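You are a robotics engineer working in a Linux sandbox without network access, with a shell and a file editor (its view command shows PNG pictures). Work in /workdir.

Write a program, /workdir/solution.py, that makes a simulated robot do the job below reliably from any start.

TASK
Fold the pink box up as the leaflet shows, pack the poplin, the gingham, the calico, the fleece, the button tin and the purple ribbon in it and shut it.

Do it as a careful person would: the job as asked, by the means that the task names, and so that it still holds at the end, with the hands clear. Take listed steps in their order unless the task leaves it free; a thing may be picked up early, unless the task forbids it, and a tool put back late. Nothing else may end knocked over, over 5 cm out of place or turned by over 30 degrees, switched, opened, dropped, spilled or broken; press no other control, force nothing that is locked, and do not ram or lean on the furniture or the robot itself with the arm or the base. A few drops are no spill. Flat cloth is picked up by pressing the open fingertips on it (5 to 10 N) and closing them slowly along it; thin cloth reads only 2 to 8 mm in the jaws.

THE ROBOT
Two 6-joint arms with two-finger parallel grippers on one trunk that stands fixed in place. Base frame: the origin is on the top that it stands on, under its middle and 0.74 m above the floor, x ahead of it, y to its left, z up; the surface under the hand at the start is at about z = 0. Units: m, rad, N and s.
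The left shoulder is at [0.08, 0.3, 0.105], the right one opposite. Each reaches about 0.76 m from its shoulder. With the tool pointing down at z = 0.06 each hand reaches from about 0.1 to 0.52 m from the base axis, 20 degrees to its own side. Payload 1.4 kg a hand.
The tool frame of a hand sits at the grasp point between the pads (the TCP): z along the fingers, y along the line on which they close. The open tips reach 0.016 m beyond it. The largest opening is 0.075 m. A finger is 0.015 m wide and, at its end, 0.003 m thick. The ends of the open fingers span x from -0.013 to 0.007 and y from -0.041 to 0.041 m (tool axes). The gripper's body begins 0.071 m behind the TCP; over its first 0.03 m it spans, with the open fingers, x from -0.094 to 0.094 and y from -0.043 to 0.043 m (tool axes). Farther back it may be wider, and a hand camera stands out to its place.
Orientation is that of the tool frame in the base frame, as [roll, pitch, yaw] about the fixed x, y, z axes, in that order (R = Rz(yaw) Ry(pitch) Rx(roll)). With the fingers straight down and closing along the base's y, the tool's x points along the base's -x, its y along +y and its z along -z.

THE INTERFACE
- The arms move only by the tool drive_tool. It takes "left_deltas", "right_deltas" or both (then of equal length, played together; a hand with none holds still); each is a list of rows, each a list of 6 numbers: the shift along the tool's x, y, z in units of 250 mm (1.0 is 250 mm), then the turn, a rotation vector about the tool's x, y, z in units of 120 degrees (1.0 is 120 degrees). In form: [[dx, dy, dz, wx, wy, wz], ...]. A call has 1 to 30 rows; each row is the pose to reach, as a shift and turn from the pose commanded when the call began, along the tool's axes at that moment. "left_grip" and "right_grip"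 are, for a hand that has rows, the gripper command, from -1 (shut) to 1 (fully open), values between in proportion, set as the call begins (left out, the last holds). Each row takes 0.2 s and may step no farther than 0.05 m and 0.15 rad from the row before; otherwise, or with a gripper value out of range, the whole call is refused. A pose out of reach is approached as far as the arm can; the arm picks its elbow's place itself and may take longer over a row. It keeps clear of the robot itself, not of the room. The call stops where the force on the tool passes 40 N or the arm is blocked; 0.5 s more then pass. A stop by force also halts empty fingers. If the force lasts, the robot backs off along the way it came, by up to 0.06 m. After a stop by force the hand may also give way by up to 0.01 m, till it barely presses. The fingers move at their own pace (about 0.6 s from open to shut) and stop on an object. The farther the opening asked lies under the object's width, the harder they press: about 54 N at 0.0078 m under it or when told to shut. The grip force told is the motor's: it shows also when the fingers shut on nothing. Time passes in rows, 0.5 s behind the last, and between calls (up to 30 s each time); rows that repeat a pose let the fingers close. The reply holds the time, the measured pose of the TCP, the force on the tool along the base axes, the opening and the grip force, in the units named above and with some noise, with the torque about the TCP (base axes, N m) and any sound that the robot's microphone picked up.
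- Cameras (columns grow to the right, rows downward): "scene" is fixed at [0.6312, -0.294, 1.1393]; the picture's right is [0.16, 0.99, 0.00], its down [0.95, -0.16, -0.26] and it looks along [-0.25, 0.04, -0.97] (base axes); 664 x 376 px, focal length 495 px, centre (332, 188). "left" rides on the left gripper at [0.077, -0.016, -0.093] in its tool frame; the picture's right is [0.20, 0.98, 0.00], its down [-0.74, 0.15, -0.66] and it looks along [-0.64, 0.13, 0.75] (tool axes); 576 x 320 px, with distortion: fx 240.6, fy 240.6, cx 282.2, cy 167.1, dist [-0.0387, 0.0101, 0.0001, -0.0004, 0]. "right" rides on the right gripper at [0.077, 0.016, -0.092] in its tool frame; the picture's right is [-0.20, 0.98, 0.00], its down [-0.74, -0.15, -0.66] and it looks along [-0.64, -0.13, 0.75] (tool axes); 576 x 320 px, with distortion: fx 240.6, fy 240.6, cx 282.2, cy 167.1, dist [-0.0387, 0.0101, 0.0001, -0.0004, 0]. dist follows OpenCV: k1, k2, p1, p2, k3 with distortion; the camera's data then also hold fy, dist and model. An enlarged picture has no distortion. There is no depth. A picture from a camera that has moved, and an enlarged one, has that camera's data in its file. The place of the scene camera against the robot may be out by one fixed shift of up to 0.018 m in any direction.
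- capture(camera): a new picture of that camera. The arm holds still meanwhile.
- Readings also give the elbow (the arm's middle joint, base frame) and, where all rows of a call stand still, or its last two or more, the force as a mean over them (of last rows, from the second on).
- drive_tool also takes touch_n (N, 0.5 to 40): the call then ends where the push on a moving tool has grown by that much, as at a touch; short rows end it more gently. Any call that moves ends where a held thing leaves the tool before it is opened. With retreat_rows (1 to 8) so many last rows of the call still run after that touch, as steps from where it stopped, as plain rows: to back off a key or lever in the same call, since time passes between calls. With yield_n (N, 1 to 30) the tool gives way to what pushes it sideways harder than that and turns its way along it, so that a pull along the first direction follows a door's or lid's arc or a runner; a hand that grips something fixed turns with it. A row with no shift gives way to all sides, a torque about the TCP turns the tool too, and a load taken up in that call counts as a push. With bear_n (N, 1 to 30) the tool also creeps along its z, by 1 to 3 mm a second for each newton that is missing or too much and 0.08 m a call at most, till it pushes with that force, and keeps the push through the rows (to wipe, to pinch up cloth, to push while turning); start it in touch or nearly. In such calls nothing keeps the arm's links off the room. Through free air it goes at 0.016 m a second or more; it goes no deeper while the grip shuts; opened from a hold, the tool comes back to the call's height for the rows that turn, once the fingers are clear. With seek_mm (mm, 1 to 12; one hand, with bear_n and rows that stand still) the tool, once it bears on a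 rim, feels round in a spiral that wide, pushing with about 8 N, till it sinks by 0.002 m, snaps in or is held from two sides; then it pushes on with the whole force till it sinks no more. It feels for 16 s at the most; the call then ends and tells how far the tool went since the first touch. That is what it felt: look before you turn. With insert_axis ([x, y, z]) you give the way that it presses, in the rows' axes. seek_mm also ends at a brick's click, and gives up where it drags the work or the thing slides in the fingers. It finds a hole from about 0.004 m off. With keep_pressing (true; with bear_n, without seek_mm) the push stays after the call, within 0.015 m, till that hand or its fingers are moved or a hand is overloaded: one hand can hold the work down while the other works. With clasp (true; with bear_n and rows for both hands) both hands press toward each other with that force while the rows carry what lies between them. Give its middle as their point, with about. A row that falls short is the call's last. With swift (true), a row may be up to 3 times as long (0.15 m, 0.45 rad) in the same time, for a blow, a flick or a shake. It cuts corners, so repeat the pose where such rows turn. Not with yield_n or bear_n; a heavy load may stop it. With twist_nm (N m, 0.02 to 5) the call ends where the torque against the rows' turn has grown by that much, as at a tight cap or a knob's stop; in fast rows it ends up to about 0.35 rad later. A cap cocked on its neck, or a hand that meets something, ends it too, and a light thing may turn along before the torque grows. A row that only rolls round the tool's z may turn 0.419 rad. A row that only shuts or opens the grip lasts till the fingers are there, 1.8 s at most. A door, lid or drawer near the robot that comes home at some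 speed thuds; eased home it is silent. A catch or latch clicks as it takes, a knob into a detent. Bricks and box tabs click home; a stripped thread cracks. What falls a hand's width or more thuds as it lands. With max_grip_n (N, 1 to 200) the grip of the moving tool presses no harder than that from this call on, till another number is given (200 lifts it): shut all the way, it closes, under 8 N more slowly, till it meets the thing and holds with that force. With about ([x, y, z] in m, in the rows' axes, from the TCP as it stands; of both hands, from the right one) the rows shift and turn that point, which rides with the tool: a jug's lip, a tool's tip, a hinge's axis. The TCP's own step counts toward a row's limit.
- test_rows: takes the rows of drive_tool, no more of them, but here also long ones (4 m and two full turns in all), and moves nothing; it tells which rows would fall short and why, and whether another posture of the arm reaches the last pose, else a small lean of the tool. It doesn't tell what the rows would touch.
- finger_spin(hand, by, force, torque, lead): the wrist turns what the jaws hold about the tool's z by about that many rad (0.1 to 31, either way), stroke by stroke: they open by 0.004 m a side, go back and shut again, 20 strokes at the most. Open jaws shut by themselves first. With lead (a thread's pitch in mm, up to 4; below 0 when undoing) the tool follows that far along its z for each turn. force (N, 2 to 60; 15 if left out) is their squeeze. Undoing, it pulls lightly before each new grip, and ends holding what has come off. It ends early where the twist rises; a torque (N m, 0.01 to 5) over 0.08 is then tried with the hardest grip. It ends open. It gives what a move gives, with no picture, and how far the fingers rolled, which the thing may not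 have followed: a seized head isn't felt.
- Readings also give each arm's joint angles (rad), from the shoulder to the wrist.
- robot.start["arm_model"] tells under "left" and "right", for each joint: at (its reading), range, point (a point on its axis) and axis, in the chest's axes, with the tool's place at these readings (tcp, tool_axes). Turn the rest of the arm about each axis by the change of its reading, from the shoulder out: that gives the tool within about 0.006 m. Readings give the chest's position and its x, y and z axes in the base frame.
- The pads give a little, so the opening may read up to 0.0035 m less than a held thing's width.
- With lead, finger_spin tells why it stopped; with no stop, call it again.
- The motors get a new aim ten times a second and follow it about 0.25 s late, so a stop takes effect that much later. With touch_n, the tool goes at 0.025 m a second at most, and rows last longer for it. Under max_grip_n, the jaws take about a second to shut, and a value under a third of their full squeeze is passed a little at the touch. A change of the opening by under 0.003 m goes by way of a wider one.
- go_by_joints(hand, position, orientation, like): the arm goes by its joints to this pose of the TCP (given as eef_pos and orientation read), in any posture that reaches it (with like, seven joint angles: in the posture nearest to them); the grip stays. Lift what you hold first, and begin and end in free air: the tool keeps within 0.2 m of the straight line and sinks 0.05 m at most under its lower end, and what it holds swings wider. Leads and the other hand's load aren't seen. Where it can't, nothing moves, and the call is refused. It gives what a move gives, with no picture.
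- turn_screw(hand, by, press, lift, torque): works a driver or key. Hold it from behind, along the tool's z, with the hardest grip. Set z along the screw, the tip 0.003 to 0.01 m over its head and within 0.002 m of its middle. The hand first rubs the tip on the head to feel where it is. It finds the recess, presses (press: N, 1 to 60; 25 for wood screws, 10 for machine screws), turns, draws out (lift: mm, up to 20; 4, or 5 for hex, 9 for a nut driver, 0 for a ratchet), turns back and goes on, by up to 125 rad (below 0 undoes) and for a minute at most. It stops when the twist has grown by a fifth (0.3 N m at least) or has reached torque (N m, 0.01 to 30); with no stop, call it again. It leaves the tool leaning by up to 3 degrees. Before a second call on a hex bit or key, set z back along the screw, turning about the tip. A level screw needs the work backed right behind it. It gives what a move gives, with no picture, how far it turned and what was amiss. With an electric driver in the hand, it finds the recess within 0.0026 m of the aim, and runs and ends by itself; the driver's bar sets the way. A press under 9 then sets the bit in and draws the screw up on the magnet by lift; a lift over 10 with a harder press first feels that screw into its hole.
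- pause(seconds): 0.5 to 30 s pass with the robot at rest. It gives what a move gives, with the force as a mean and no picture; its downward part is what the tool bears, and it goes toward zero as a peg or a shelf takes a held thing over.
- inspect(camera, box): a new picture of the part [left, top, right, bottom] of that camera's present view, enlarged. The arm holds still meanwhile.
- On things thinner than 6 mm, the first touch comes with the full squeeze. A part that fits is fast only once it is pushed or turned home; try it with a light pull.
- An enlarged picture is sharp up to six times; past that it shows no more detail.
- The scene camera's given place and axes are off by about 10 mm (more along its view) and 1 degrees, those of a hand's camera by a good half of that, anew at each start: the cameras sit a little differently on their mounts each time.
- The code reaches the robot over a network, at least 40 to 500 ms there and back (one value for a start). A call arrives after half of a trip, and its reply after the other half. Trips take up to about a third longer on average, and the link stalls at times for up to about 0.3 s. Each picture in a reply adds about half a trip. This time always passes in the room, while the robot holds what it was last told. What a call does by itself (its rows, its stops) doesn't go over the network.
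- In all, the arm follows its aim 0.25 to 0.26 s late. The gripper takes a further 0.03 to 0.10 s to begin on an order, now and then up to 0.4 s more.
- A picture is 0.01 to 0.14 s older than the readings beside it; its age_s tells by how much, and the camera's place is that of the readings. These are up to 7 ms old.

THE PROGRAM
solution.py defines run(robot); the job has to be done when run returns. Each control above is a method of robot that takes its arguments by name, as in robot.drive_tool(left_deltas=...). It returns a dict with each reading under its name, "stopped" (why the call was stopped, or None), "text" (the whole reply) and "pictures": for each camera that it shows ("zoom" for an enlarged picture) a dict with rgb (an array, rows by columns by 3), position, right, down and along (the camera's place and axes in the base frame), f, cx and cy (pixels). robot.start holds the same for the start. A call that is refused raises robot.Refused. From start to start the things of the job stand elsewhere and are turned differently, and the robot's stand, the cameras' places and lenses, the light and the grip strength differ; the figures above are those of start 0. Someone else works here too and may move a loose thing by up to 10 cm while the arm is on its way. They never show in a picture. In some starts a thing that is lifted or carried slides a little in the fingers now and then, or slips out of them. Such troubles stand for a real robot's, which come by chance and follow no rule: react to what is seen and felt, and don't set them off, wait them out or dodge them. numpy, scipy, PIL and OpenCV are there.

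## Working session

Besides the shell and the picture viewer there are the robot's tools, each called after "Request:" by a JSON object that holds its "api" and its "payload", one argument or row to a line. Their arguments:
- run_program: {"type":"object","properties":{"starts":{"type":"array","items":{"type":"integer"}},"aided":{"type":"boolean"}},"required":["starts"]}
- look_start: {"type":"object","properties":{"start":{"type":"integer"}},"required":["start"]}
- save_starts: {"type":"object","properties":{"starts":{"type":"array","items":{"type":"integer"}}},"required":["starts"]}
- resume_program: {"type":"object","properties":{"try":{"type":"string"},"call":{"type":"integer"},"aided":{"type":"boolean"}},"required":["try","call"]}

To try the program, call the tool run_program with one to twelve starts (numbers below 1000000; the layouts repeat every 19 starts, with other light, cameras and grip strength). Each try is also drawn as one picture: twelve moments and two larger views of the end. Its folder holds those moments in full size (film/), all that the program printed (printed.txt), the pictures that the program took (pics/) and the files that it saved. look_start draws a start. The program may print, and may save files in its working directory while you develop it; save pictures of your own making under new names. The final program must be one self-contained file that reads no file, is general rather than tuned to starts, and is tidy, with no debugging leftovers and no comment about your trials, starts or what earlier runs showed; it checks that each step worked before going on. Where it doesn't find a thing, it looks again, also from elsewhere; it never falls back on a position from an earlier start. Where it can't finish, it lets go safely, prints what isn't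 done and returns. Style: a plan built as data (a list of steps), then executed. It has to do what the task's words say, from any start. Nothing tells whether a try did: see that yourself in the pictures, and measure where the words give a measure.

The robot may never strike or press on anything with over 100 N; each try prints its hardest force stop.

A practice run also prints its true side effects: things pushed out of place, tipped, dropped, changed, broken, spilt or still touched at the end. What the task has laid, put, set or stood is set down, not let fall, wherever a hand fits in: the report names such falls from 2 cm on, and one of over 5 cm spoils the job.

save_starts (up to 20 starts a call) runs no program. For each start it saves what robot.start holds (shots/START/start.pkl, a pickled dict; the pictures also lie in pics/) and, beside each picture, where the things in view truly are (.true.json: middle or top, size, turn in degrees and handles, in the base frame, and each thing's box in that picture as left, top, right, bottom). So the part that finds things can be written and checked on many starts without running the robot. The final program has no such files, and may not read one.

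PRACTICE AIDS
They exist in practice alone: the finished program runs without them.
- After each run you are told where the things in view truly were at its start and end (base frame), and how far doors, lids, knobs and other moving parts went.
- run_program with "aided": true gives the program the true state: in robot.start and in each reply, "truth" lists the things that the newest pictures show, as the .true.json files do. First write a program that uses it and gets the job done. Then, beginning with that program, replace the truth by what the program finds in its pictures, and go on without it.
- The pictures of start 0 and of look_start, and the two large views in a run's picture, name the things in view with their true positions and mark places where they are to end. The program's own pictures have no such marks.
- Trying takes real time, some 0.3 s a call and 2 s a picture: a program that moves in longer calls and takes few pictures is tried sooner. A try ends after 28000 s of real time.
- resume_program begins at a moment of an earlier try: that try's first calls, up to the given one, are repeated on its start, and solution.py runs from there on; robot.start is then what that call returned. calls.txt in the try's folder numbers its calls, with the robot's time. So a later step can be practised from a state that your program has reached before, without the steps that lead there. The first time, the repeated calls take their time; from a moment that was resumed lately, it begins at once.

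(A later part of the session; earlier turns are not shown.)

```bash
cd /workdir && cat src/a_geometry.py src/b_arm.py
```

```text
import contextlib
import functools
import itertools
from dataclasses import dataclass, replace

import cv2
import numpy as np
from scipy.ndimage import map_coordinates
from scipy.optimize import least_squares
from scipy.spatial.transform import Rotation

# ---------------------------------------------------------------- geometry
# Poses are 4 x 4 matrices in metres. Angles are in degrees, but for the arms' joints.

MM = 1e-3
DEG = np.pi / 180
X, Y, Z = np.eye(3)
LEVEL = X + Y


class Failed(Exception):
    """A step did not have its effect, or cannot be carried out."""


class Slipped(Failed):
    """What was between the jaws has left them."""


def vec(*parts):
    return np.array(parts, float)


def mm(*parts):
    return vec(*parts) * MM


def norm(v):
    return np.linalg.norm(v, axis=-1)


def unit(v):
    return v / (norm(v)[..., None] + 1e-12)


def rot(rotvec):
    """The rotation matrix of a rotation vector given in degrees."""
    return cv2.Rodrigues(np.asarray(rotvec, float) * DEG)[0]


def rotvec(R):
    return Rotation.from_matrix(R).as_rotvec() / DEG


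def pose(p=(0, 0, 0), R=np.eye(3)):
    T = np.eye(4)
    T[:3, :3], T[:3, 3] = R, p
    return T


def inv(T):
    return pose(-T[:3, :3].T @ T[:3, 3], T[:3, :3].T)


def apply(T, points):
    return points @ T[:3, :3].T + T[:3, 3]


def turned(point, turn):
    """The motion that turns by a rotation vector about a point."""
    R = rot(turn)
    return pose(point - R @ point, R)


def flat(x, y, yaw):
    return pose((x, y, 0), rot(Z * yaw))


def yaw_of(T):
    return np.arctan2(T[1, 0], T[0, 0]) / DEG


def wrap(angle, period=360):
    return (angle + period / 2) % period - period / 2


def axes_along(z, x):
    z = unit(z)
    x = unit(x - z * (z @ x))
    return np.c_[x, np.cross(z, x), z]


def between(A, B, t):
    return pose(A[:3, 3] + t * (B[:3, 3] - A[:3, 3]), A[:3, :3] @ rot(t * rotvec(A[:3, :3].T @ B[:3, :3])))


def raised(T, height):
    return pose(Z * height * MM) @ T


def apart(A, B):
    """How far two poses differ: metres and degrees."""
    return norm(A[:3, 3] - B[:3, 3]), norm(rotvec(A[:3, :3].T @ B[:3, :3]))


# ---------------------------------------------------------------- the arms

UPPER, FORE, WRIST, TOOL = vec(0, 0, 0.264), vec(-0.06, 0, 0.245), vec(0, 0, 0.074), vec(0.044, 0, 0.1663)
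JOINT_LOW = vec(-2.58, -1.53, 0.45, -1.53, -1.53, -2.05)
JOINT_HIGH = vec(2.58, 2.05, 3.05, 1.53, 1.53, 2.05)
STIFFNESS = vec(80, 80, 80, 10, 10, 10)             # N m / rad of the motors
FLEX = vec(0, 0.045, 0.03, 0.45, 0.6, 0) * DEG      # rad / N m that the readings don't show
DOWN = np.diag([-1.0, 1, -1])
TIP = mm(0, 0, 16)
OPEN = 75
POST = 0.06                                         # the radius of the trunk and of the arms' feet
HAND_HULL = mm(*[(x, s * y, z) for s in (-1, 1) for x, y, z in
                 ((0, 41, 16), (94, 43, -70), (-94, 43, -50), (110, 20, -90), (0, 65, -55))])


def tip_at(point, R, tip=TIP):
    """The pose of the TCP that puts a point of the tool at a place."""
    return pose(point - R @ tip, R)


def hand_clearance(T, points, gap):
    """Roughly how far the nearest of the points is from a hand."""
    x, y, z = (apply(inv(T), points) / MM).T
    fingers = (z - 16, x - 7, 0.7 * (0.9 * z - 21 - x), -96 - x, abs(y) - gap / 2 - np.interp(z, (-50, -12, 16), (23, 6, 3)))
    wrist = (z + 88, abs(x) - 105, abs(y) - 45)
    return min(np.max(fingers, 0).min(), np.max(wrist, 0).min()) * MM


class Arm:
    """One arm's kinematics, with what the calibration finds out about it."""

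    def __init__(self, side, start):
        self.side = side
        self.foot = vec(0.06, 0.3 if side == "left" else -0.3, 0.1049)
        self.base = np.eye(4)
        self.offset = np.zeros(6)
        self.bias = np.zeros(6)
        self.read(start)
        self.command = self.reading
        self.goal = self.now
        self.mount = inv(self.reading) @ Picture(start["pictures"][side]).camera

    def read(self, reply):
        get = lambda name: reply[f"{self.side}_{name}"]
        self.reading = pose(get("eef_pos"), Rotation.from_euler("xyz", get("orientation")).as_matrix())
        self.force = vec(*reply.get(f"{self.side}_mean force", get("force")))
        self.gap = get("finger_gap") / MM

    def chain(self, q):
        """A point on each joint's axis, these axes, and the pose of the TCP."""
        q = q / DEG
        swing = rot(Z * q[0])
        upper, fore, wrist = (swing @ rot(Y * a) for a in np.cumsum(q[1:4]))
        R = wrist @ rot(X * q[4]) @ rot(Z * q[5])
        points = np.cumsum([self.foot, 0.02 * swing[:, 0], upper @ UPPER, fore @ FORE, wrist @ WRIST, R @ TOOL], 0)
        return points, np.array([Z, *[swing[:, 1]] * 3, wrist[:, 0], R[:, 2]]), pose(points[5], R)

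    def solve(self, T):
        """The joint angles for a pose as it is read; out of reach, the elbow goes past its range."""
        p = apply(T, -TOOL) - self.foot
        swing = np.arctan2(p[1], p[0])
        M = rot(-Z * swing / DEG) @ T[:3, :3]
        pitch = (np.arctan2(M[0, 2], M[2, 2]) + 0.5) % (2 * np.pi) - 0.5
        r, z = np.hypot(p[0], p[1]) - 0.02 - WRIST[2] * np.sin(pitch), p[2] - WRIST[2] * np.cos(pitch)
        a, b = UPPER[2], np.hypot(FORE[0], FORE[2])
        bend = np.arccos(np.clip((r * r + z * z - a * a - b * b) / (2 * a * b), -1, 1))
        shoulder = np.arctan2(r, z) - np.arctan2(b * np.sin(bend), a + b * np.cos(bend))
        elbow = bend - np.arctan2(FORE[0], FORE[2])
        return vec(swing, shoulder, elbow, pitch - shoulder - elbow,
                   -np.arcsin(np.clip(M[1, 2], -1, 1)), np.arctan2(M[1, 0], M[1, 1]))

    def sag(self, q):
        """How far the links' weight bends each joint beyond its reading."""
        points, axes, T = self.chain(q)
        masses = vec(0, 1.4, 1.0, 0.45, 0.4, 0.7)
        centres = np.array([points[0], points[1:3].mean(0), points[2:4].mean(0), points[4],
                            apply(T, -TOOL[2] * Z), apply(T, vec(0.008, 0, -0.09))])
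        beyond = lambda v: np.cumsum(v[::-1], 0)[::-1]
        levers = beyond(masses[:, None] * centres) - beyond(masses)[:, None] * points
        return FLEX * 9.81 * (axes[:, 1] * levers[:, 0] - axes[:, 0] * levers[:, 1])

    def true_pose(self, q):
        return self.base @ self.chain(q + self.offset + self.sag(q))[2]

    def joints(self, T):
        """The joint readings at which the TCP truly stands at a pose."""
        q = self.solve(inv(self.base) @ T) - self.offset
        return q - self.sag(q)

    def slack(self, T):
        """How far a pose is from a joint's end (rad) or from the robot's posts; below 0 it is out of reach."""
        q = self.joints(T)
        posts = norm((apply(T, HAND_HULL)[:, None] - [self.foot, 0 * self.foot]) * LEVEL).min() - POST
        return min((q - JOINT_LOW).min(), (JOINT_HIGH - q).min(), 5 * posts)

    def pressing(self, T, force, tip=TIP):
        """The pose to command so that the soft joints, held at T, push with that force."""
        q = self.joints(T)
        points, axes, tool = self.chain(q)
        return self.true_pose(q + np.cross(axes, apply(tool, tip) - points) @ force / STIFFNESS)

    @property
    def now(self):
        return self.true_pose(self.solve(self.reading))

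    def lag(self, T):
        """From where the fingertips would be at a pose to where they are (mm)."""
        return (apply(self.now, TIP) - apply(T, TIP)) / MM

    def correct(self, T, share):
        """From now on, command a share of what the joints lack of a pose on top."""
        self.bias = np.clip(self.bias + share * (self.joints(T) - self.joints(self.now)), -0.06, 0.06)

    def facing(self, point, lean=0, spin=0):
        """The hand's orientation over a point: down, but for a lean away from the shoulder."""
        out = unit((point - self.foot) * LEVEL)
        return axes_along(out * np.tan(lean * DEG) - Z, -out) @ rot(Z * spin)

    def within_reach(self, T):
        """The pose, leant outward about the fingertips as far as the arm needs it."""
        across = unit(np.cross(apply(T, -TOOL) - self.foot, Z))
        leant = (turned(apply(T, TIP), across * lean) @ T for lean in range(0, 70, 2))
        return next((P for P in leant if self.slack(P) > 0.04), T)

    @property
    def parking(self):
        place = self.foot * LEVEL + rot(Z * (-45 if self.side == "right" else 10)) @ vec(0.35, 0, 0.12)
        return self.within_reach(pose(place, self.facing(place, 5)))

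    @property
    def parked(self):
        return apart(self.goal, self.parking)[0] < 0.02

    def swing_to(self, start, end):
        """A way between two poses along which all joints turn evenly."""
        a, b = self.joints(start), self.joints(end)
        count = int(np.abs(b - a).max() / 0.08) + 1
        return [self.true_pose(a + (b - a) * i / count) for i in range(1, count)] + [end]


class Body:
    """Moves the hands along true poses, and takes pictures."""

    def __init__(self, robot):
        self.robot = robot
        self.left, self.right = self.arms = Arm("left", robot.start), Arm("right", robot.start)
        self.clicks = 0
        self.scene_camera = Picture(robot.start["pictures"]["scene"]).camera

    def order(self, control, **arguments):
        try:
            reply = control(**arguments)
        except self.robot.Refused as refusal:
            raise Failed(f"the robot has refused a move ({refusal})") from refusal
        for arm in self.arms:
            arm.read(reply)
        self.clicks += reply["text"].count("click")
        return reply

    def wait(self, seconds):
        self.order(self.robot.pause, seconds=seconds)

    def move(self, arm, way, gap=None, **options):
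        if gap is not None:
            options[f"{arm.side}_grip"] = float(2 * gap / OPEN - 1)
        self.move_together([arm], [[T] for T in way], **options)

    def move_together(self, arms, way, step=40, turn=7.5, rest=0, **options):
        """The way lists a pose for each of the arms; a row takes at most step mm and turn degrees."""
        rows, last = [], [arm.goal for arm in arms]
        for poses in way:
            shift, angle = np.max([apart(A, B) for A, B in zip(last, poses)], 0)
            count = int(max(shift / (step * MM), angle / turn) * 0.999) + 1
            rows += [[between(A, B, (i + 1) / count) for A, B in zip(last, poses)] for i in range(count)]
            last = poses
        rows += [last] * rest
        for arm, poses in zip(arms, zip(*rows)):
            if min(arm.slack(T) for T in poses) < min(0, arm.slack(arm.goal)) - 0.02:
                raise Failed(f"a place is out of the {arm.side} arm's reach")
        for first in range(0, len(rows), 30):
            aims = []
            for arm, poses in zip(arms, zip(*rows[first:first + 30])):
                commands = [arm.chain(arm.joints(T) + arm.bias)[2] for T in poses]
                deltas = [inv(arm.command) @ T for T in commands]
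                options[f"{arm.side}_deltas"] = [np.r_[T[:3, 3] / 0.25, rotvec(T[:3, :3]) / 120].tolist() for T in deltas]
                aims.append((commands[-1], poses[-1]))
            reply = self.order(self.robot.drive_tool, **options)
            for arm, aim in zip(arms, aims):
                arm.command, arm.goal = aim
            if reply["stopped"] or "out of reach" in reply["text"]:
                for arm in self.arms if reply["stopped"] else arms:
                    arm.command, arm.goal, arm.bias = arm.reading, arm.now, np.zeros(6)
                if "left the tool" in reply["text"]:
                    raise Slipped("something has slipped from the jaws")
                raise Failed(f"a move was cut short ({reply['stopped'] or 'out of reach'})")

    def settle(self, arm, T, tolerance=1.5, tries=3):
        """Make up for the joints' friction till the fingertips are within so many mm of a pose."""
        for _ in range(tries):
            if norm(arm.lag(T)) > tolerance:
                arm.correct(T, 0.7)
                self.move(arm, [], rest=1)

    def relax(self, arm):
        if arm.bias.any():
            arm.goal, arm.bias = arm.true_pose(arm.joints(arm.goal) + arm.bias), np.zeros(6)

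    def grip(self, arm, gap, **options):
        self.move(arm, [], gap=gap, rest=5, **options)

    def travel(self, arm, T, above, **options):
        """Go to a pose through the free air, the whole hand staying so many mm above the table."""
        self.relax(arm)
        if (apart(arm.goal, T) < vec(0.025, 15)).all():
            return self.move(arm, [T], **options)
        lifted = lambda P: arm.within_reach(raised(P, max(0, above - apply(P, HAND_HULL)[:, 2].min() / MM)))
        start, end = lifted(arm.goal), lifted(T)
        way = arm.swing_to(arm.goal, start) + [lifted(P) for P in arm.swing_to(start, end)] + arm.swing_to(end, T)
        self.move(arm, thin_out(arm.goal, way), **options)

    def picture(self, arm=None):
        name = arm.side if arm else "scene"
        if arm:
            self.wait(0.5)
        picture = Picture(self.robot.capture(camera=name)["pictures"][name])
        if arm:
            picture.joints = arm.solve(arm.reading)
        picture.camera = arm.now @ arm.mount if arm else self.scene_camera
        return picture


def thin_out(start, way):
    """Leave out the poses of a way that one row can skip."""
    kept = [start]
    for T, following in zip(way, way[1:]):
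        shift, angle = apart(kept[-1], following)
        if shift > 0.03 or angle > 7:
            kept.append(T)
    return kept[1:] + way[-1:]
```

```bash
cd /workdir && cat src/c_picture.py src/d_box.py src/e_calibrate.py
```

```text
# ---------------------------------------------------------------- pictures

def sample(image, pixels):
    return map_coordinates(image, [pixels[..., 1], pixels[..., 0]], order=1, mode="nearest")


def blur(image, sigma):
    return cv2.GaussianBlur(image, (0, 0), sigma)


def grow(mask, size):
    return cv2.dilate(mask.astype(np.uint8), np.ones((size, size), np.uint8)) > 0


class Picture:
    """A picture freed of distortion, its camera's pose, and what its colours tell."""

    def __init__(self, data):
        self.f, self.centre = data["f"], vec(data["cx"], data["cy"]) - 0.5
        left, _, right = np.linalg.svd(np.c_[data["right"], data["down"], data["along"]])
        self.camera = pose(data["position"], left @ right)
        self.joints = None
        rgb = np.asarray(data["rgb"], np.float32)
        if data.get("dist") is not None:
            lens = lambda fy: vec((self.f, 0, self.centre[0]), (0, fy, self.centre[1]), (0, 0, 1))
            rgb = cv2.undistort(rgb, lens(data["fy"]), vec(*data["dist"]), None, lens(self.f))
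        self.rgb = rgb
        r, g, b = cv2.split(blur(rgb, 0.8))
        total = r + g + b + 30
        self.light = np.log(total)
        self.rosy = r + b - 2 * g
        self.pink = (self.rosy > np.interp(r, (215, 245), (0.05, 0.022)) * total) & (r > b)
        self.green = (g - r > 0.035 * total) & (g >= b)
        smooth = cv2.blur(rgb, (5, 5))
        top, colour = smooth.max(2), np.ptp(smooth, axis=2)
        overhead = self.camera[2, 3] > 0.7
        robot = ((top < 125) & (colour < 14)) | (overhead & (colour < 0.13 * top))
        self.hidden = np.float32(grow(~grow(~robot, 5), 11 if overhead else 15))
        self.evidence = (2 * np.float32(self.pink) - 1) * (1 - self.hidden)

    @property
    def mat(self):
        return self.green & (self.light < np.median(self.light[self.green]) + 0.25) if self.green.any() else self.green

    @property
    def balanced(self):
        """The picture with its colour cast and brightness evened out by those of the mat."""
        return self.rgb / np.median(self.rgb[self.green], 0) * (120, 150, 133) if self.green.any() else self.rgb

    def project(self, points):
        """The pixels of the points, and their depths."""
        local = apply(inv(self.camera), points)
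        depth = np.maximum(local[..., 2], 1e-3)
        return self.centre + self.f * local[..., :2] / depth[..., None], depth

    def rays(self, pixels):
        local = np.concatenate([(pixels - self.centre) / self.f, np.ones_like(pixels[..., :1])], -1)
        return local @ self.camera[:3, :3].T

    def shows(self, pixels):
        inside = ((pixels > 4) & (pixels < vec(*self.light.shape[::-1]) - 5)).all(-1)
        return inside & (sample(self.hidden, pixels) < 0.5)

    def from_above(self, image, corner, size, cell, height=0.0):
        """The image laid on a level plane: columns along x and rows along y, from that corner."""
        corners = vec((0, 0), (1, 0), (1, 1), (0, 1)) * size
        pixels = self.project(np.c_[corner + corners * cell, [height] * 4])[0]
        warp = cv2.getPerspectiveTransform(np.float32(pixels), np.float32(corners))
        return cv2.warpPerspective(np.float32(image), warp, tuple(size))


# ---------------------------------------------------------------- the box
# The box's frame: the origin under the middle of its floor, x to its right, y toward the lid, z up.

CARD = 3 * MM
BALANCE = mm(0, 50, 0)


def mirrored(half):
    return half + [(-x, y) for x, y in half[::-1]]


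def panel_table():
    """name: (parent, a point of the crease, the way the panel runs from it, outline), flat and in mm."""
    table = {
        "floor": (None, (0, 0), (0, 1), mirrored([(101.5, -71.6), (101.5, 71.6)])),
        "front wall": ("floor", (0, -71.6), (0, -1), mirrored([(103, -110.6), (103, -71.6)])),
        "wall top": ("front wall", (0, -110.6), (0, -1), mirrored([(99, -117.2), (99, -110.6)])),
        "inner wall": ("wall top", (0, -117.2), (0, -1), mirrored(
            [(38.8, -154), (38.8, -156.8), (73.5, -156.8), (73.5, -154), (95.8, -154), (98.8, -117.2)])),
        "back wall": ("floor", (0, 71.6), (0, 1), mirrored([(102, 71.6), (102, 110.3)])),
        "lid": ("back wall", (0, 110.3), (0, 1), mirrored([(97.4, 110.3), (97.4, 243.4)])),
        "flap": ("lid", (0, 243.4), (0, 1), mirrored([(92.6, 243.4), (80.2, 275.4)])),
    }
    for side, s in (("left", -1), ("right", 1)):
        for name, parent, point, way, outline in (
                ("side", "floor", (101.5, 0), (1, 0), [(101.5, -68.2), (140.7, -68.2), (140.7, 68.2), (101.5, 68.2)]),
                ("front ear", f"{side} side", (122, -68.2), (0, -1),
                 [(105.2, -68.2), (105.2, -117.6), (129, -117.6), (138.8, -98.4), (138.8, -68.2)]),
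                ("back ear", f"{side} side", (122, 68.2), (0, 1),
                 [(138.8, 68.2), (138.8, 95.4), (128.6, 115.4), (105.2, 115.4), (105.2, 68.2)]),
                ("wing", "lid", (96.8, 180), (1, 0), [(96.8, 119), (109.4, 124), (116.4, 131), (122.3, 140.2),
                                                      (128.1, 152), (128.1, 225.6), (96.8, 238.7)])):
            table[f"{side} {name}"] = (parent, (s * point[0], point[1]), (s * way[0], way[1]),
                                       [(s * x, y) for x, y in outline[::s]])
    return table


class Panel:
    def __init__(self, name, parent, point, way, outline):
        self.name, self.parent = name, parent
        self.crease = mm(*point, 1.5)
        self.way = vec(*way, 0)
        self.axis = np.cross(self.way, Z)
        self.outline = mm(*[(x, y, 1.5) for x, y in outline])
        rim, along = [], []
        for a, b in zip(self.outline, np.roll(self.outline, -1, 0)):
            length = norm(b - a)
            for d in np.linspace(3 * MM, length - 3 * MM, int(length / (5 * MM))) if length > 9 * MM else []:
                rim.append(a + d * unit(b - a))
                along.append(unit(b - a))
        self.rim, self.along = np.array(rim), np.array(along)


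PANELS = {name: Panel(name, *entry) for name, entry in panel_table().items()}


def lineage(name):
    return [] if name is None else [name] + lineage(PANELS[name].parent)


def in_front(camera, corners):
    """The part of a polygon that lies in front of a camera."""
    depth = apply(inv(camera), corners)[:, 2] - 0.02
    if depth.min() > 0:
        return corners
    kept = []
    for a, b, da, db in zip(corners, np.roll(corners, -1, 0), depth, np.roll(depth, -1)):
        kept += [a] * int(da > 0) + ([a + (b - a) * da / (da - db)] if da * db < 0 else [])
    return np.array(kept)


@dataclass
class Matches:
    """Points of the box's outline, each with the plane through the camera of the edge seen near it."""
    panels: np.ndarray
    points: np.ndarray
    planes: np.ndarray
    due: int


class Box:
    """Where the box is believed to lie, and how far each crease is folded."""

    def __init__(self, T, angles=None):
        self.T = T
        self.angles = dict(angles or dict.fromkeys(PANELS, 0.0))

    def changed(self, angles):
        return Box(self.T, {**self.angles, **angles})

    def at(self, T):
        return Box(T, self.angles)

    def tipped(self, crease, angle):
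        """The whole box turned about the line of a crease, so that the floor rises from it."""
        return self.at(self.T @ turned(PANELS[crease].crease, -PANELS[crease].axis * angle))

    @property
    def lid_angle(self):
        return self.angles["back wall"] + self.angles["lid"]

    def rim(self):
        frames = self.frames()
        return np.vstack([apply(frames[name], panel.rim) for name, panel in PANELS.items()])

    def frames(self):
        """For each panel, the motion from its place in the flat blank to where it is."""
        frames = {None: self.T}
        for name, panel in PANELS.items():
            frames[name] = frames[panel.parent] @ turned(panel.crease, panel.axis * self.angles[name])
        return frames

    def cover(self, picture, frames=None):
        """The part of a picture that the box should cover."""
        frames = frames or self.frames()
        mask = np.zeros(picture.light.shape, np.float32)
        for name, panel in PANELS.items():
            for face in (-CARD / 2, CARD / 2):
                corners = in_front(picture.camera, apply(frames[name], panel.outline + face * Z))
                if len(corners) > 2:
                    cv2.fillPoly(mask, [np.int32(16 * picture.project(corners)[0])], 1, shift=4)
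        return mask

    def agreement(self, pictures):
        """How many pixels the box would cover that are pink, less those that are not."""
        frames = self.frames()
        return sum(float(np.vdot(picture.evidence, self.cover(picture, frames))) for picture in pictures)

    def outline_matches(self, picture, reach):
        """Look for the box's outline within so many pixels of where it should be."""
        frames = self.frames()
        names = np.concatenate([[name] * len(panel.rim) for name, panel in PANELS.items()])
        middle = self.rim()
        along = np.vstack([panel.along @ frames[name][:3, :3].T for name, panel in PANELS.items()])
        face = np.vstack([np.tile(frames[name][:3, 2], (len(panel.rim), 1)) for name, panel in PANELS.items()])
        eye = picture.camera[:3, 3]
        out = unit(np.cross(along, middle - eye))
        out *= np.sign((out * np.cross(along, face)).sum(1))[:, None]
        points = middle + face * np.sign((out * face).sum(1))[:, None] * CARD / 2
        pixels, depth = picture.project(points)
        across = unit((out @ picture.camera[:3, :3])[:, :2])
        beside = lambda offsets: pixels[:, None] + offsets[None, :, None] * across[:, None]
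        free = sample(self.cover(picture, frames), beside(vec(2, 3.5, 5))).max(1) < 0.5
        offsets = np.arange(-reach - 1, reach + 1.1, 0.5)
        profile = sample(picture.rosy, beside(offsets))
        drop, offsets = profile[:, :-4] - profile[:, 4:], offsets[2:-2]
        best = drop.max(1)
        weight = np.maximum(drop - 0.4 * best[:, None], 0) * (abs(offsets - offsets[drop.argmax(1)][:, None]) < 2.6)
        shift = (weight * offsets).sum(1) / (weight.sum(1) + 1e-9)
        seen = pixels + across * shift[:, None]
        due = free & picture.shows(pixels) & (depth > 0.03)
        good = due & picture.shows(seen) & (best > 15) & (abs(shift) < reach - 1)
        planes = np.c_[across, -(across * (seen - picture.centre)).sum(1) / picture.f] * (picture.f / depth)[:, None]
        return Matches(names[good], points[good], planes[good], int(due.sum()))

    def stepped(self, x, creases):
        """The box shifted (mm) and turned along its own axes, and with the creases folded further."""
        return Box(self.T @ flat(x[0] * MM, x[1] * MM, x[2]),
                   {**self.angles, **{name: self.angles[name] + d for name, d in zip(creases, x[3:])}})

    def fitted(self, pictures, doubt, moved):
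        """The box as the pictures show it, and the share of its outline that they confirm.

        doubt tells by how many degrees each crease may be off, moved by how many mm the whole box.
        """
        creases = list(doubt)
        spread = np.r_[moved, moved, moved / 3, list(doubt.values())]
        x = np.zeros(len(spread))
        for size in (1, 1, 0.5, 0.25, 0.12):
            for i in np.flatnonzero(spread * size > 1):
                trials = [x + np.eye(len(x))[i] * spread[i] * size * k for k in (0, -0.5, 0.5, -1, 1)]
                x = max(trials, key=lambda t: self.stepped(t, creases).agreement(pictures) - 10 * norm(t / spread) ** 2)
        for reach in (12, 8, 6, 4, 4):
            box = self.stepped(x, creases)
            matches = [box.outline_matches(picture, reach) for picture in pictures]
            rows, errors = map(np.concatenate, zip(*[box.equations(*pair, creases) for pair in zip(pictures, matches)]))
            change = np.zeros(len(x))
            for _ in range(6):
                weights = 0.2 / (1 + ((errors + rows @ change) * 4 / reach) ** 2)
                normal = rows.T @ (weights[:, None] * rows) + np.diag(spread ** -2.0)
                change = -np.linalg.solve(normal, rows.T @ (weights * errors) + x / spread ** 2)
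            x = x + change
        share = (abs(errors + rows @ change) < 2).sum() / (20 + sum(found.due for found in matches))
        return self.stepped(x, creases), share

    def searched(self, pictures):
        """The box at the place within 0.14 m at which it covers the pink in the pictures best."""
        box = self
        for shift, turn, count in ((28, 15, 5), (10, 5, 2)):
            steps = range(-count, count + 1)
            box = max((box.at(box.T @ flat(a * shift * MM, b * shift * MM, c * turn))
                       for a in steps for b in steps for c in steps[1:-1]), key=lambda b: b.agreement(pictures))
        return box

    def equations(self, picture, found, creases):
        """The misfit of each matched point in pixels, and how it changes with each number of stepped()."""
        points, normals = found.points, found.planes @ picture.camera[:3, :3].T
        frames = self.frames()
        columns = [normals @ self.T[:3, :2] * MM, np.cross(points - self.T[:3, 3], normals)[:, 2:] * DEG]
        for name in creases:
            moves = np.isin(found.panels, [other for other in PANELS if name in lineage(other)])
            lever = points - apply(frames[name], PANELS[name].crease)
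            columns.append((moves * (np.cross(lever, normals) @ frames[name][:3, :3] @ PANELS[name].axis) * DEG)[:, None])
        return np.hstack(columns), (normals * (points - picture.camera[:3, 3])).sum(1)


# ---------------------------------------------------------------- finding the blank, calibrating the arms

MAP_CORNER, MAP_SIZE, MAP_CELL = vec(-0.25, -0.95), np.array([300, 400]), 4 * MM
FINGER_APEX = mm((6.4, 39.3, 15.5), (6.4, -39.3, 15.5))


def find_blank(scene):
    """The flat blank's pose in the scene camera's picture, and the share of it that shows."""
    evidence = scene.from_above(1.0 * scene.pink - 2.0 * scene.green, MAP_CORNER, MAP_SIZE, MAP_CELL)
    half, middle = 62, mm(0, 60, 0)
    best = (-np.inf, None)
    for yaw in range(0, 360, 2):
        shape = np.zeros((2 * half + 1,) * 2, np.float32)
        for panel in PANELS.values():
            corners = ((panel.outline - middle) @ rot(Z * yaw).T)[:, :2] / MAP_CELL + half
            cv2.fillPoly(shape, [np.int32(16 * corners)], 1, shift=4)
        _, score, _, cell = cv2.minMaxLoc(cv2.matchTemplate(evidence, shape / shape.sum(), cv2.TM_CCORR))
        if score > best[0]:
            best = (score, flat(*(MAP_CORNER + (vec(*cell) + half) * MAP_CELL), yaw) @ pose(-middle))
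    return best[1], best[0]


def calibration_poses(arm, T, count):
    """Safe and very different postures from which the hand's camera sees most of the flat blank."""
    rim = apply(T, np.vstack([panel.outline for panel in PANELS.values()]))
    postures = []
    for x, y, z, yaw, roll, lean in itertools.product(
            (0.27, 0.35, 0.43), rim[:, 1].mean() + vec(-0.16, -0.08, 0, 0.08, 0.16, 0.24), (0.09, 0.14),
            range(-175, 126, 25), (-40, -20, 0, 20, 40), (-40, -20, 0, 25)):
        P = pose((x, y, z), rot(Z * yaw) @ rot(-Y * lean) @ rot(X * roll) @ DOWN)
        local = apply(inv(P @ arm.mount), rim)
        u, v = (local[:, :2] / np.maximum(local[:, 2:], 1e-3)).T
        hull = apply(P, HAND_HULL)
        shown = np.mean((abs(u) < 1.1) & (v > -0.65) & (v < 0.3))
        if shown > 0.35 and (hull.min(0) > (0.19, -0.65, 0.055)).all() and arm.slack(P) > 0.08:
            postures.append((-shown, *arm.joints(P)))
    if len(postures) < count:
        raise Failed("the blank cannot be looked at from enough sides")
    postures = np.array(sorted(postures))[:8 * count, 1:]
    chosen = [postures[norm(postures - postures.mean(0)).argmax()]]
    while len(chosen) < count:
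        chosen.append(postures[norm(postures[:, None] - chosen).min(1).argmax()])
    tour = [arm.joints(arm.goal)]
    while chosen:
        tour.append(chosen.pop(norm(chosen - tour[-1]).argmin()))
    return [arm.true_pose(q) for q in tour[1:]]


def roughly_placed(pictures, T):
    """The blank's pose, shifted to where one hand's pictures agree with it best."""
    for size in (20, 7):
        T = max((pose(size * mm(a, b, 0)) @ T for a in range(-2, 3) for b in range(-2, 3)),
                key=lambda P: Box(P).agreement(pictures))
    return T


def camera_over_blank(picture, T):
    """The camera's pose in the flat blank's frame, and a matrix that weighs errors of that pose."""
    blank = Box(np.eye(4))
    guess = inv(T) @ picture.camera

    def agreement(camera):
        picture.camera = camera
        return blank.agreement([picture])

    for size in (3, 1):
        guess = max((guess @ pose(R=rot(size * vec(a, b, 0))) for a in range(-2, 3) for b in range(-2, 3)), key=agreement)
    picture.camera = guess
    for reach in (20, 14, 10, 6, 4, 4):
        found = blank.outline_matches(picture, reach)
        if len(found.points) < 70:
            return None
        local = apply(inv(picture.camera), found.points)
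        fit = least_squares(lambda x: (apply(inv(pose(x[:3] * MM, rot(x[3:]))), local) * found.planes).sum(1),
                            np.zeros(6), loss="cauchy", f_scale=reach / 5)
        picture.camera = picture.camera @ pose(fit.x[:3] * MM, rot(fit.x[3:]))
    if np.mean(abs(fit.fun) < 0.7) < 0.8:
        return None
    spread = 0.25 * np.linalg.inv(fit.jac.T @ fit.jac + 1e-6 * np.eye(6)) + np.diag([0.4 ** 2] * 3 + [0.12 ** 2] * 3)
    return picture.camera, np.linalg.cholesky(np.linalg.inv(spread)).T


def scene_camera(picture, T):
    """The scene camera's pose, corrected so that it sees the flat blank where the hands found it."""
    blank = Box(find_blank(picture)[0]).fitted([picture], {}, 5)[0]
    given = picture.camera = T @ inv(blank.T) @ picture.camera
    found = Box(T).outline_matches(picture, 4)
    moved = lambda x: pose(x[:3] * MM) @ turned(T[:3, 3], x[3:]) @ given
    misfit = lambda x: np.r_[(apply(inv(moved(x)), found.points) * found.planes).sum(1), x / vec(10, 10, 30, 1, 1, 1)]
    return moved(least_squares(misfit, np.zeros(6), loss="cauchy", f_scale=0.5).x)


def finger_apexes(pictures, mount):
    """The pixels of the two open fingertips, which stand still in all pictures of a hand's camera."""
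    light = np.exp(np.percentile([picture.light for picture in pictures], 70, axis=0))
    local = apply(inv(mount), FINGER_APEX)
    apexes = []
    for u, v in np.int32(pictures[0].centre + pictures[0].f * local[:, :2] / local[:, 2:]):
        patch = cv2.resize(light[v - 40:v + 50, u - 45:u + 45], None, fx=4, fy=4, interpolation=cv2.INTER_CUBIC)
        labels = cv2.connectedComponents(np.uint8(patch < (np.percentile(patch, 3) + np.median(patch)) / 2))[1]
        rows, columns = np.nonzero(labels == np.bincount(labels[labels > 0]).argmax())
        apexes.append(vec(u - 45, v - 40) + vec(columns[rows < rows.min() + 12].mean(), rows.min()) / 4 - 0.375)
    return np.array(apexes)


def fit_arm(arm, pictures, T):
    """Fit the arm's base, joint offsets and camera mount to its pictures of the flat blank, lying at T."""
    apexes = finger_apexes(pictures, arm.mount)
    rough = roughly_placed(pictures, T)
    sights = [(picture.joints + arm.sag(picture.joints), camera_over_blank(picture, rough)) for picture in pictures]
    sights = [(q, inv(T @ found[0]), found[1]) for q, found in sights if found]
    if len(sights) < 0.6 * len(pictures):
        raise Failed(f"the {arm.side} camera does not find the blank")
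    spread = vec(30, 30, 8, 0.5, 1.5, 3, 0.01, 0.7, 0.7, 3, 3, 3, 8, 8, 8, 0.5, 0.5, 0.5)

    def unpack(x):
        return (pose(x[:3] * MM) @ turned(T[:3, 3], x[3:6]), x[6:12] * DEG,
                pose(x[12:15] * MM) @ arm.mount @ pose(R=rot(x[15:])))

    def misfit(x):
        base, offset, mount = unpack(x)
        errors = [(weight, seen @ base @ arm.chain(q + offset)[2] @ mount) for q, seen, weight in sights]
        local = apply(inv(mount), FINGER_APEX)
        tips = pictures[0].centre + pictures[0].f * local[:, :2] / local[:, 2:] - apexes
        return np.concatenate([weight @ np.r_[E[:3, 3] / MM, rotvec(E[:3, :3])] for weight, E in errors]
                              + [tips.ravel() / 0.6, x / spread])

    fit = least_squares(misfit, np.zeros(18), x_scale=spread)
    fit = least_squares(misfit, fit.x, x_scale=spread, loss="cauchy", f_scale=2.5)
    if np.mean(abs(fit.fun) < 3) < 0.85:
        raise Failed(f"the {arm.side} camera's pictures of the blank disagree")
    arm.base, arm.offset, arm.mount = unpack(fit.x)
    arm.goal = arm.true_pose(arm.solve(arm.command))
    for picture in pictures:
        picture.camera = arm.true_pose(picture.joints) @ arm.mount
    return fit
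```

```bash
cd /workdir && cat src/f_table.py src/g_folding.py src/h_shutting.py
```

```text
# ---------------------------------------------------------------- the table

def smoothed(mask, gaps, specks):
    """A mask without gaps and without specks narrower than so many cells."""
    return grow(~grow(~grow(mask, gaps), gaps + specks - 1), specks)


class Table:
    """Where the green mat has been seen bare, and where the table ends ahead of the robot."""

    def __init__(self, foot):
        steps = np.stack(np.meshgrid(*map(np.arange, MAP_SIZE)), -1)
        self.cells = np.dstack([MAP_CORNER + steps * MAP_CELL, np.zeros(steps.shape[:2])])
        self.foot = foot
        self.bare = norm((self.cells - foot) * LEVEL) < 0.11
        self.edge = self.clearance = None

    def update(self, pictures, box):
        under_box = np.zeros(self.bare.shape, np.uint8)
        for name, frame in box.frames().items():
            if name and frame[2, 2] > 0.99:
                corners = (apply(frame, PANELS[name].outline)[:, :2] - MAP_CORNER) / MAP_CELL
                cv2.fillPoly(under_box, [np.int32(16 * corners)], 1, shift=4)
        for picture in pictures:
            pixels, depth = picture.project(self.cells)
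            steep = picture.camera[2, 3] > 0.4 * norm(self.cells - picture.camera[:3, 3])
            seen = (depth > 0.05) & steep & picture.shows(pixels) & (sample(np.float32(picture.mat), pixels) > 0.5)
            self.bare |= smoothed(seen | grow(under_box, 3), 3, 13)
        bare = smoothed(self.bare, 7, 1)
        ahead = abs(self.cells[:, 0, 1] - self.foot[1]) < 0.25
        self.edge = self.edge or np.median((self.cells[..., 0] * bare)[ahead].max(1))
        free = bare | (self.cells[..., 0] > self.edge - 0.03)
        inside, outside = (cv2.distanceTransform(np.uint8(mask), cv2.DIST_L2, 5) for mask in (free, ~free))
        self.clearance = (inside - outside) * MAP_CELL

    def room_at(self, points):
        return sample(self.clearance, (points[..., :2] - MAP_CORNER) / MAP_CELL)

    def clearing(self, boxes, touches=()):
        """The least shift that keeps the boxes on the table and clear of other things, and the touches in reach."""
        shifts = mm(*itertools.product(range(-120, 121, 5), range(-200, 151, 5), [0]))
        crowding, trouble = np.zeros((2, len(shifts)))
        for box in boxes:
            rim = box.rim()
            crowding = np.maximum(crowding, 0.018 - self.room_at(rim[rim[:, 2] < 0.025][::2] + shifts[:, None]).min(1))
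            trouble = np.maximum(trouble, (apply(box.T, BALANCE) + shifts)[:, 0] - (self.edge - 0.045))
        for point in touches:
            near_foot = 0.23 - norm((point + shifts - self.foot) * LEVEL)
            trouble = np.max([trouble, near_foot, (point + shifts)[:, 0] - (self.edge - 0.05)], 0)
        return shifts[(norm(shifts * (3, 1, 0)) + 10 * crowding + 30 * trouble).argmin()]

    def clear_place(self, box):
        return pose(self.clearing([box])) @ box.T

    def way(self, box, goal, share=1):
        """Clear poses that lead the box to a goal, or that share of the way toward it."""
        return [box.T] + [self.clear_place(box.at(between(box.T, goal, t))) for t in np.linspace(0, share, 7)[1:]]


# ---------------------------------------------------------------- ways to move and fold the box
# Each planner yields the ways in which a hand could do a thing, the most wanted first.

FLOOR_SPOTS = mm((0, 50, 3), (0, -10, 3), (-50, 20, 3))
WING_SPOTS = mm((-112, 184, 3), (112, 184, 3))
ROLLED = {"front wall": 90, "wall top": 85, "inner wall": 95}
UNROLLED = {"front wall": 52, "wall top": 56, "inner wall": 61}     # how the wall springs back if it does not lock
LEANS = (0, 5, -5, 10, -10, 15, -15, 20, -20, 25, -25, 30, -30, 35, -35, 40, -40)


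@dataclass
class Pinch:
    """Come with open jaws, shut them at work[0], do the work, dwell, come back, let go and leave."""
    approach: list
    work: list
    back: list
    retreat: list
    result: Box
    gap: float = 24
    dwell: float = 0

    def __iter__(self):
        return iter(self.approach + self.work + self.back)


@dataclass
class Strokes:
    """Poses that a hand takes one by one, each with an opening of the jaws."""
    steps: list

    def __iter__(self):
        return (T for T, _ in self.steps)


def ease(arm, way):
    return min(arm.slack(T) for T in way)


def easiest(arm, ways, enough=0.08):
    """The first way that the arm follows with ease, or else the one that suits it best."""
    best, most = None, 0.01
    for way in ways:
        slack = ease(arm, way)
        if slack > enough:
            return way
        if slack > most:
            best, most = way, slack
    if best is None:
        raise Failed(f"the work is out of the {arm.side} arm's reach")
    return best


def set_by(angle):
    """Where a crease comes to rest after it has been bent to an angle."""
    return 0.7 * (angle - 24)


def moved_along(box, T, *shift):
    return pose(box.T[:3, :3] @ mm(*shift)) @ T


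def on_panel(box, name, along, depth, lean, flip):
    """The hand with a panel between its pads, the tips depth mm from the crease and along mm along it."""
    panel = PANELS[name]
    R = axes_along(-panel.way, flip * panel.axis) @ rot(-Y * lean)
    return box.frames()[name] @ tip_at(panel.crease + (along * panel.axis + depth * panel.way) * MM, R)


def on_ear(box, name, height, lean, flip):
    """The hand from above with an upright ear between its pads, the tips height mm over the floor."""
    ear = PANELS[name]
    side = PANELS[ear.parent]
    R = axes_along(-side.way - ear.way * np.tan(lean * DEG), -flip * ear.way)
    return box.frames()[name] @ tip_at(vec(side.crease[0], *ear.crease[1:]) + (side.way * height + ear.way * 37) * MM, R)


def swivel(box, spot, angle):
    """The flat blank's way as a spot of it is dragged round: friction makes it turn about a point beyond its middle."""
    lever = (spot - BALANCE) * LEVEL
    pivot = BALANCE - lever * (0.125 / norm(lever)) ** 2
    return [box.T @ turned(pivot, Z * a) for a in np.linspace(0, angle, 6)]


def slides(arm, way, spots, spins, force=8):
    """Press the open fingertips on a spot of the flat blank, and lead it along a way."""
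    for spot, spin, lean in itertools.product(spots, spins, (0, 8)):
        poses = [T @ tip_at(spot, rot(Z * spin) @ DOWN @ rot(-Y * lean)) for T in way]
        poses = [between(poses[0], T, 1.2) for T in poses]      # the card trails behind the fingertips
        pulls = [0.45 * unit(B[:3, 3] - A[:3, 3]) for A, B in zip(poses, poses[1:])]
        yield ([raised(poses[0], 40), poses[0], arm.pressing(poses[0], -Z * force)]
               + [arm.pressing(T, (pull - Z) * force) for T, pull in zip(poses, pulls[:1] + pulls)]
               + [poses[-1], raised(poses[-1], 40)])


def side_lifts(arm, box, name, top=118):
    """Fork a flat side where it hangs over the table's edge, and bend it up."""
    s = PANELS[name].axis[1]
    for lean in range(10, 50, 2):
        def at(angle, depth, lift=1):
            return raised(on_panel(box.changed({name: angle}), name, -40 * s, depth, lean, s), lift)

        yield Pinch([at(40, 28, 30), at(40, 28, 0), at(40, 3, 0)], [at(a, 15) for a in np.linspace(40, top, 9)],
                    [at(a, 15) for a in np.linspace(top, 70, 5)], [at(70, 55)],
                    box.changed({name: set_by(top)}), gap=OPEN, dwell=3)


def carries(arm, box, way):
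    """Take the box by a side wall, and lead it along a way just above the table."""
    for lean, name, flip in itertools.product(LEANS, ("left side", "right side"), (1, -1)):
        held = box.changed({name: min(box.angles[name], 86)})

        def at(T, depth=16):
            return on_panel(held.at(T), name, 0, depth, lean, flip)

        yield Pinch([at(way[0], 60), at(way[0])], [at(way[0])] + [raised(at(T), 5) for T in way],
                    [at(way[-1])], [at(way[-1], 60)], box.at(way[-1]), gap=30)


def side_folds(arm, box, name, top=152):
    """Fold a raised side far over, so that it springs back upright, with its ears a little splayed."""
    start = box.angles[name]
    result = box.changed({name: 88, **{ear: -16 for ear, panel in PANELS.items() if panel.parent == name}})
    for lean in LEANS:
        def at(angle, depth=19):
            return on_panel(box.changed({name: angle}), name, 0, depth, lean, PANELS[name].axis[1])

        yield Pinch([at(start, 55), at(start)], [arm.pressing(at(a), -Z) for a in np.linspace(start, top, 10)],
                    [at(a) for a in np.linspace(top, 92, 6)], [at(92, 55)], result, gap=30, dwell=15)


def ear_folds(arm, box, name, top=150):
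    """Turn an ear far in, with its end of the box lifted off the wall that lies under it."""
    start, side = box.angles[name], PANELS[name].parent
    for lean, flip in ((0, 1), (15, -1), (10, -1), (0, -1), (10, 1), (-10, 1)):
        def at(angle, height=15):
            return on_ear(box.changed({name: angle, side: 87}), name, height, lean, flip)

        lift = box.tipped(name, -3).T @ inv(box.T)
        yield Pinch([at(start, 55), at(start)], [at(start)] + [lift @ at(a) for a in np.linspace(start, top, 13)],
                    [at(a) for a in np.linspace(top, 93, 7)[1:]], [at(93, 55)], box.changed({name: 89}), dwell=10)


def front_wall_bends(arm, box, top=62):
    """Tip the box over its flat front wall, which then stands off the table."""
    def at(angle, height=12):
        held = box.changed({"left front ear": 90, "left side": 88}).tipped("front wall", angle)
        return on_ear(held, "left front ear", height, 10, -1)

    yield Pinch([at(0, 55), at(0)], [arm.pressing(at(a), -Z * min(3, a / 8)) for a in (0, 5, 25, 45, top)],
                [at(a) for a in (40, 25, 10, 0)], [at(0, 55)], box.changed({"front wall": set_by(top)}), dwell=12)


def front_wall_folds(arm, box, top=91):
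    start = box.angles["front wall"]

    def at(angle, depth=27):
        return on_panel(box.changed({"front wall": angle}), "front wall", 0, depth, 10, -1)

    steep = at(max(start + 2, 29))[:3, :3]
    approach = [tip_at(apply(at(*place), TIP), steep) for place in ((start, 105), (start, 50), (start + 2, 27))]
    yield Pinch(approach, approach[-1:] + [arm.pressing(at(a), -Z * 1.5) for a in np.linspace(max(start, 40), top, 5)],
                [at(a) for a in (80, 65, 52)], [at(52, 105)], box.changed({"front wall": set_by(top)}), dwell=20)


def wall_top_folds(arm, box, top=84):
    wall, start = box.angles["front wall"], box.angles["wall top"]

    def at(wall, angle, depth=2):
        return on_panel(box.changed({"front wall": wall, "wall top": angle}), "wall top", 0, depth, 10, -1)

    work = [arm.pressing(at(62, a), -Z * 3) for a in np.linspace(start, top, 4)[1:]]
    yield Pinch([at(wall, start, 60), at(wall, start)], [at(wall, start)] + work, [at(wall, top / 2)],
                [at(wall, top / 2, 60)], box.changed({"wall top": set_by(top)}), dwell=1)


def rolls(arm, box):
    """With the jaws astride the front wall, one finger pushes its end down into the tray and draws it home."""
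    def hand(angle):
        return on_panel(box.changed({"front wall": angle}), "front wall", 0, 0, 5, -1)[:3, :3]

    def push(wall, top, inner, slant, force, place, finger):
        frame = box.changed({"front wall": wall, "wall top": top, "inner wall": inner}).frames()["inner wall"]
        return arm.pressing(tip_at(apply(frame, place), hand(slant), finger), -Z * force, finger)

    def draw(y, z, gap, force):
        return arm.pressing(tip_at(apply(box.T, mm(0, y, z)), hand(90), mm(0, -gap / 2, 16)), -Z * force), gap

    wall, top, inner = (box.angles[name] for name in ROLLED)
    end, face = mm(0, -154, 0), mm(0, -144, 0)
    back, heel, tip = mm(0, -31, 6), mm(0, -28, 16), mm(0, -25, 16)
    if inner < 30:
        rows = ((wall, top, 0, 130, 2, end, back), (wall - 2, 56, 3, 130, 3.5, end, back), (58, 68, 5, 130, 4.5, end, back),
                (78, 66, 5, 130, 4.5, end, back), (92, 66, 5, 120, 4.5, face, heel), (92, 76, 8, 110, 5, face, heel),
                (90, 90, 10, 95, 6, face, tip))
    else:
        rows = ((wall, top, inner, 115, 1, face, heel), (70, top, inner, 115, 3, face, heel), (92, top, inner, 105, 4, face, heel))
    over = [push(*row) for row in rows + ((90, 90, 25, 90, 7, face, tip),)]
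    home = [draw(*row) for row in ((-40, 20, 40, 6), (-40, 11, 38, 5), (-46, 12, 27, 1.5), (-52, 13, 20, 0.5),
                                   (-58, 13, 14, 0.5), (-63, 13, 9, 0.5))]
    yield Strokes([(T, 50) for T in [raised(over[0], 22)] + over] + home)


def wall_strokes(arm, box):
    for lean, flip in itertools.product(LEANS, (-1, 1)):
        T = moved_along(box, on_panel(box, "front wall", 0, 14, 5 + lean, flip), 0, 3.3, 0)
        yield [raised(T, 45), T, arm.pressing(raised(T, -8), -Z * 13)]


def presses(arm, point, force, jaws):
    """Come from above, and push down on a point with the fingertips, the jaws' line along a direction."""
    for lean, flip in itertools.product(LEANS, (1, -1)):
        T = tip_at(point, axes_along(-Z, flip * np.cross(jaws, Z)) @ rot(Y * lean), mm(-3, 0, 16))
        yield [raised(T, 30), arm.pressing(T, -Z * 2), arm.pressing(T, -Z * force), T, raised(T, 30)]


def back_wall_bends(arm, box, top=78):
    """Tip the tray over the flat back wall, which then stands off the table with the lid."""
    for flip in (-1, 1):
        def at(angle, depth=15):
            return on_panel(box.changed({"right side": 86}).tipped("back wall", angle), "right side", -20, depth, 15 * flip, flip)

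        yield Pinch([at(0, 55), at(0)], [arm.pressing(at(a), -Z * min(2, a / 10)) for a in np.linspace(0, top, 14)],
                    [at(a) for a in np.linspace(top, 0, 14)], [at(0, 55)],
                    box.changed({"back wall": set_by(top)}), gap=30, dwell=10)


def lid_edge_folds(arm, box, name, top, dwell):
    """Fold the flap, with the lid laid on the table for it, or a wing, where it is."""
    start, end = box.angles[name], set_by(top) + 2
    hand, lowered = (start, box.lid_angle) if name == "flap" else (max(start, 33), 0)
    for lean, flip in itertools.product(LEANS, (1, -1)):
        def at(angle, t=0, depth=19):
            return on_panel(box.changed({name: angle}).tipped("back wall", lowered * min(t, 1)), name, 0, depth, lean, flip)

        grasp = at(hand, 0, 19 - 31.5 * (1 - np.cos((hand - start) * DEG)))
        yield Pinch([at(hand, 0, 55), grasp], [grasp] + [at(hand + (top - hand) * t, 1.3 * t) for t in np.linspace(0, 1, 10)],
                    [at(top + (end - top) * min(1, 1.3 * t), 1 - t) for t in np.linspace(0, 1, 6)], [at(end, 0, 55)],
                    box.changed({name: set_by(top)}), gap=42, dwell=dwell)


# ---------------------------------------------------------------- ways to shut the lid

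# The lid's angle, how far from the lid's middle the inner fingertip stands on it (mm),
# the slant of the jaws' line against the lid, and the outer finger's push on the wing (N).
ASTRIDE = (141, 54, 25)
SQUEEZE_ROWS = ((141, 54, 25, 0), (140, 46, 25, 0.8), (135, 43, 28, 1.3), (132, 37.6, 31, 1.8), (131, 31, 33, 2.2),
                (131, 25.5, 33, 2.5), (134, 25, 33, 2.5))
LOWERING_ROWS = ((141, 26, 33, 2.3), (150, 27, 33, 2), (158, 32, 33, 1.6))
# The lid's angle, the opening of the jaws (mm), the hand's lean, and its push down and to the front (N).
FLAP_ROWS = ((159, 56, 25, 2, 0), (160, 48, 25, 2, -0.3), (161, 41, 25, 2, -0.6), (163, 35, 25, 2, -0.6),
             (167, 35, 25, 2.2, -0.6), (171, 35, 25, 2.2, -0.3), (173, 40, 12, 2.2, 0), (176, 45, 0, 2.2, 0),
             (180, 45, -3, 2.5, 0))


@dataclass
class Cage:
    """How one hand comes astride a wing, presses it in, lowers the lid and leaves."""
    lean: float
    flip: int
    approach: list
    aims: list
    squeeze: list
    lowering: list
    retreat: list

    def __iter__(self):
        return iter(self.approach + self.squeeze + self.lowering)


def lid_frame(box, angle, wall):
    return box.changed({"back wall": wall, "lid": angle - wall}).frames()["lid"]


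def astride(box, lid, s, slant, lean, flip):
    """The orientation of a hand astride a wing, and the corner of the inner fingertip that meets the lid."""
    jaws = flip * lid[:3, :3] @ vec(-s * np.cos(slant * DEG), 0, -np.sin(slant * DEG))
    across = unit(np.cross(jaws, box.T[:3, :3] @ rot(X * lean) @ -Z))
    return np.c_[across, jaws, np.cross(across, jaws)], mm(7 if across @ lid[:3, 2] > 0 else -13, flip * OPEN / 2, 16)


def holds(arm, box):
    """Bear on the front wall from the front, clear of the lid's way."""
    for lean in (30, 35, 40, 45):
        T = box.T @ tip_at(mm(-62, -65, 42.5), rot(X * lean) @ axes_along(-Z, Y), mm(-13, 0, 9))
        yield [T @ pose(mm(0, 0, -40)), T, arm.pressing(T, -Z * 5)]


def cages(arm, box):
    s = -1 if arm.side == "left" else 1
    for lean, flip in itertools.product((0, 10, 20), (-1, 1)):
        def at(angle, x, slant):
            lid = lid_frame(box, angle, 88)
            return tip_at(apply(lid, mm(s * x, 212, 0)), *astride(box, lid, s, slant, lean, flip))

        def pushing(rows):
            return [arm.pressing(at(*row), box.T[:3, :3] @ vec(-s * push, -0.3, -0.3), mm(0, -flip * OPEN / 2, 8))
                    for *row, push in rows]

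        approach = [moved_along(box, at(*ASTRIDE), s * out, 0, up) for out, up in ((18, 25), (18, 2), (0, 0))]
        retreat = [moved_along(box, at(157, 47, 28), s * out, 0, up) for out, up in ((0, 0), (5, 40), (100, 40))]
        yield Cage(lean, flip, approach, [at(*row[:3]) for row in SQUEEZE_ROWS], pushing(SQUEEZE_ROWS),
                   pushing(LOWERING_ROWS), [arm.within_reach(T) for T in retreat])


def swings(arm, box, cage):
    """Hook the inner finger behind the lid's far edge, and draw the lid over till the hand stands astride it."""
    start = box.lid_angle

    def frame(angle):
        return lid_frame(box, angle, min(88, box.angles["back wall"] + 0.55 * (angle - start)))

    for first_lean in range(0, 50, 5):
        def at(angle):
            lid, lean = frame(angle), np.interp(angle, (110, 138), (first_lean, cage.lean))
            R, corner = astride(box, frame(138), 1, 28, lean, cage.flip)
            on_top = np.clip((angle - lean - 85) / 30, 0, 1)
            point = (1 - on_top) * (apply(lid, mm(68, 244, 0)) + R @ TIP) + on_top * apply(lid, mm(63.5, 212, 0))
            return arm.pressing(tip_at(point, R, corner), lid[:3, 2] * 0.7 * min(1, abs(angle - start) / 60))

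        yield ([moved_along(box, at(start), 0, 20, up) for up in (55, 0)]
               + [at(angle) for angle in np.linspace(start, 135, 13)] + [arm.pressing(cage.approach[-1], -1.2 * (Z + box.T[:3, 1]))])


def flap_tucks(arm, box):
    """One fingertip bears on the lid while the jaws shut, so that the other draws the flap in."""
    for tilt, spin in itertools.product((0, 5, -5, 10, -10), (0, 180)):
        def at(angle, gap, lean, force, pull=0):
            R = box.T[:3, :3] @ rot(X * lean) @ rot(Z * spin) @ DOWN @ rot(Y * tilt)
            rear = mm(0, np.sign(R[:, 1] @ box.T[:3, 1]) * gap / 2, 16)
            T = tip_at(apply(lid_frame(box, angle, 90), mm(0, 211, 0)), R, rear)
            return arm.pressing(T, -Z * force - box.T[:3, 1] * pull, rear), gap

        (first, wide), (last, narrow) = at(box.lid_angle, *FLAP_ROWS[0][1:3], 0), at(*FLAP_ROWS[-1][:3], 0)
        yield Strokes([(raised(first, 45), wide), (first, wide)] + [at(*row) for row in FLAP_ROWS]
                      + [at(*FLAP_ROWS[-1][:3], 7, 1.5), (last, narrow), (raised(last, 45), narrow)])
```

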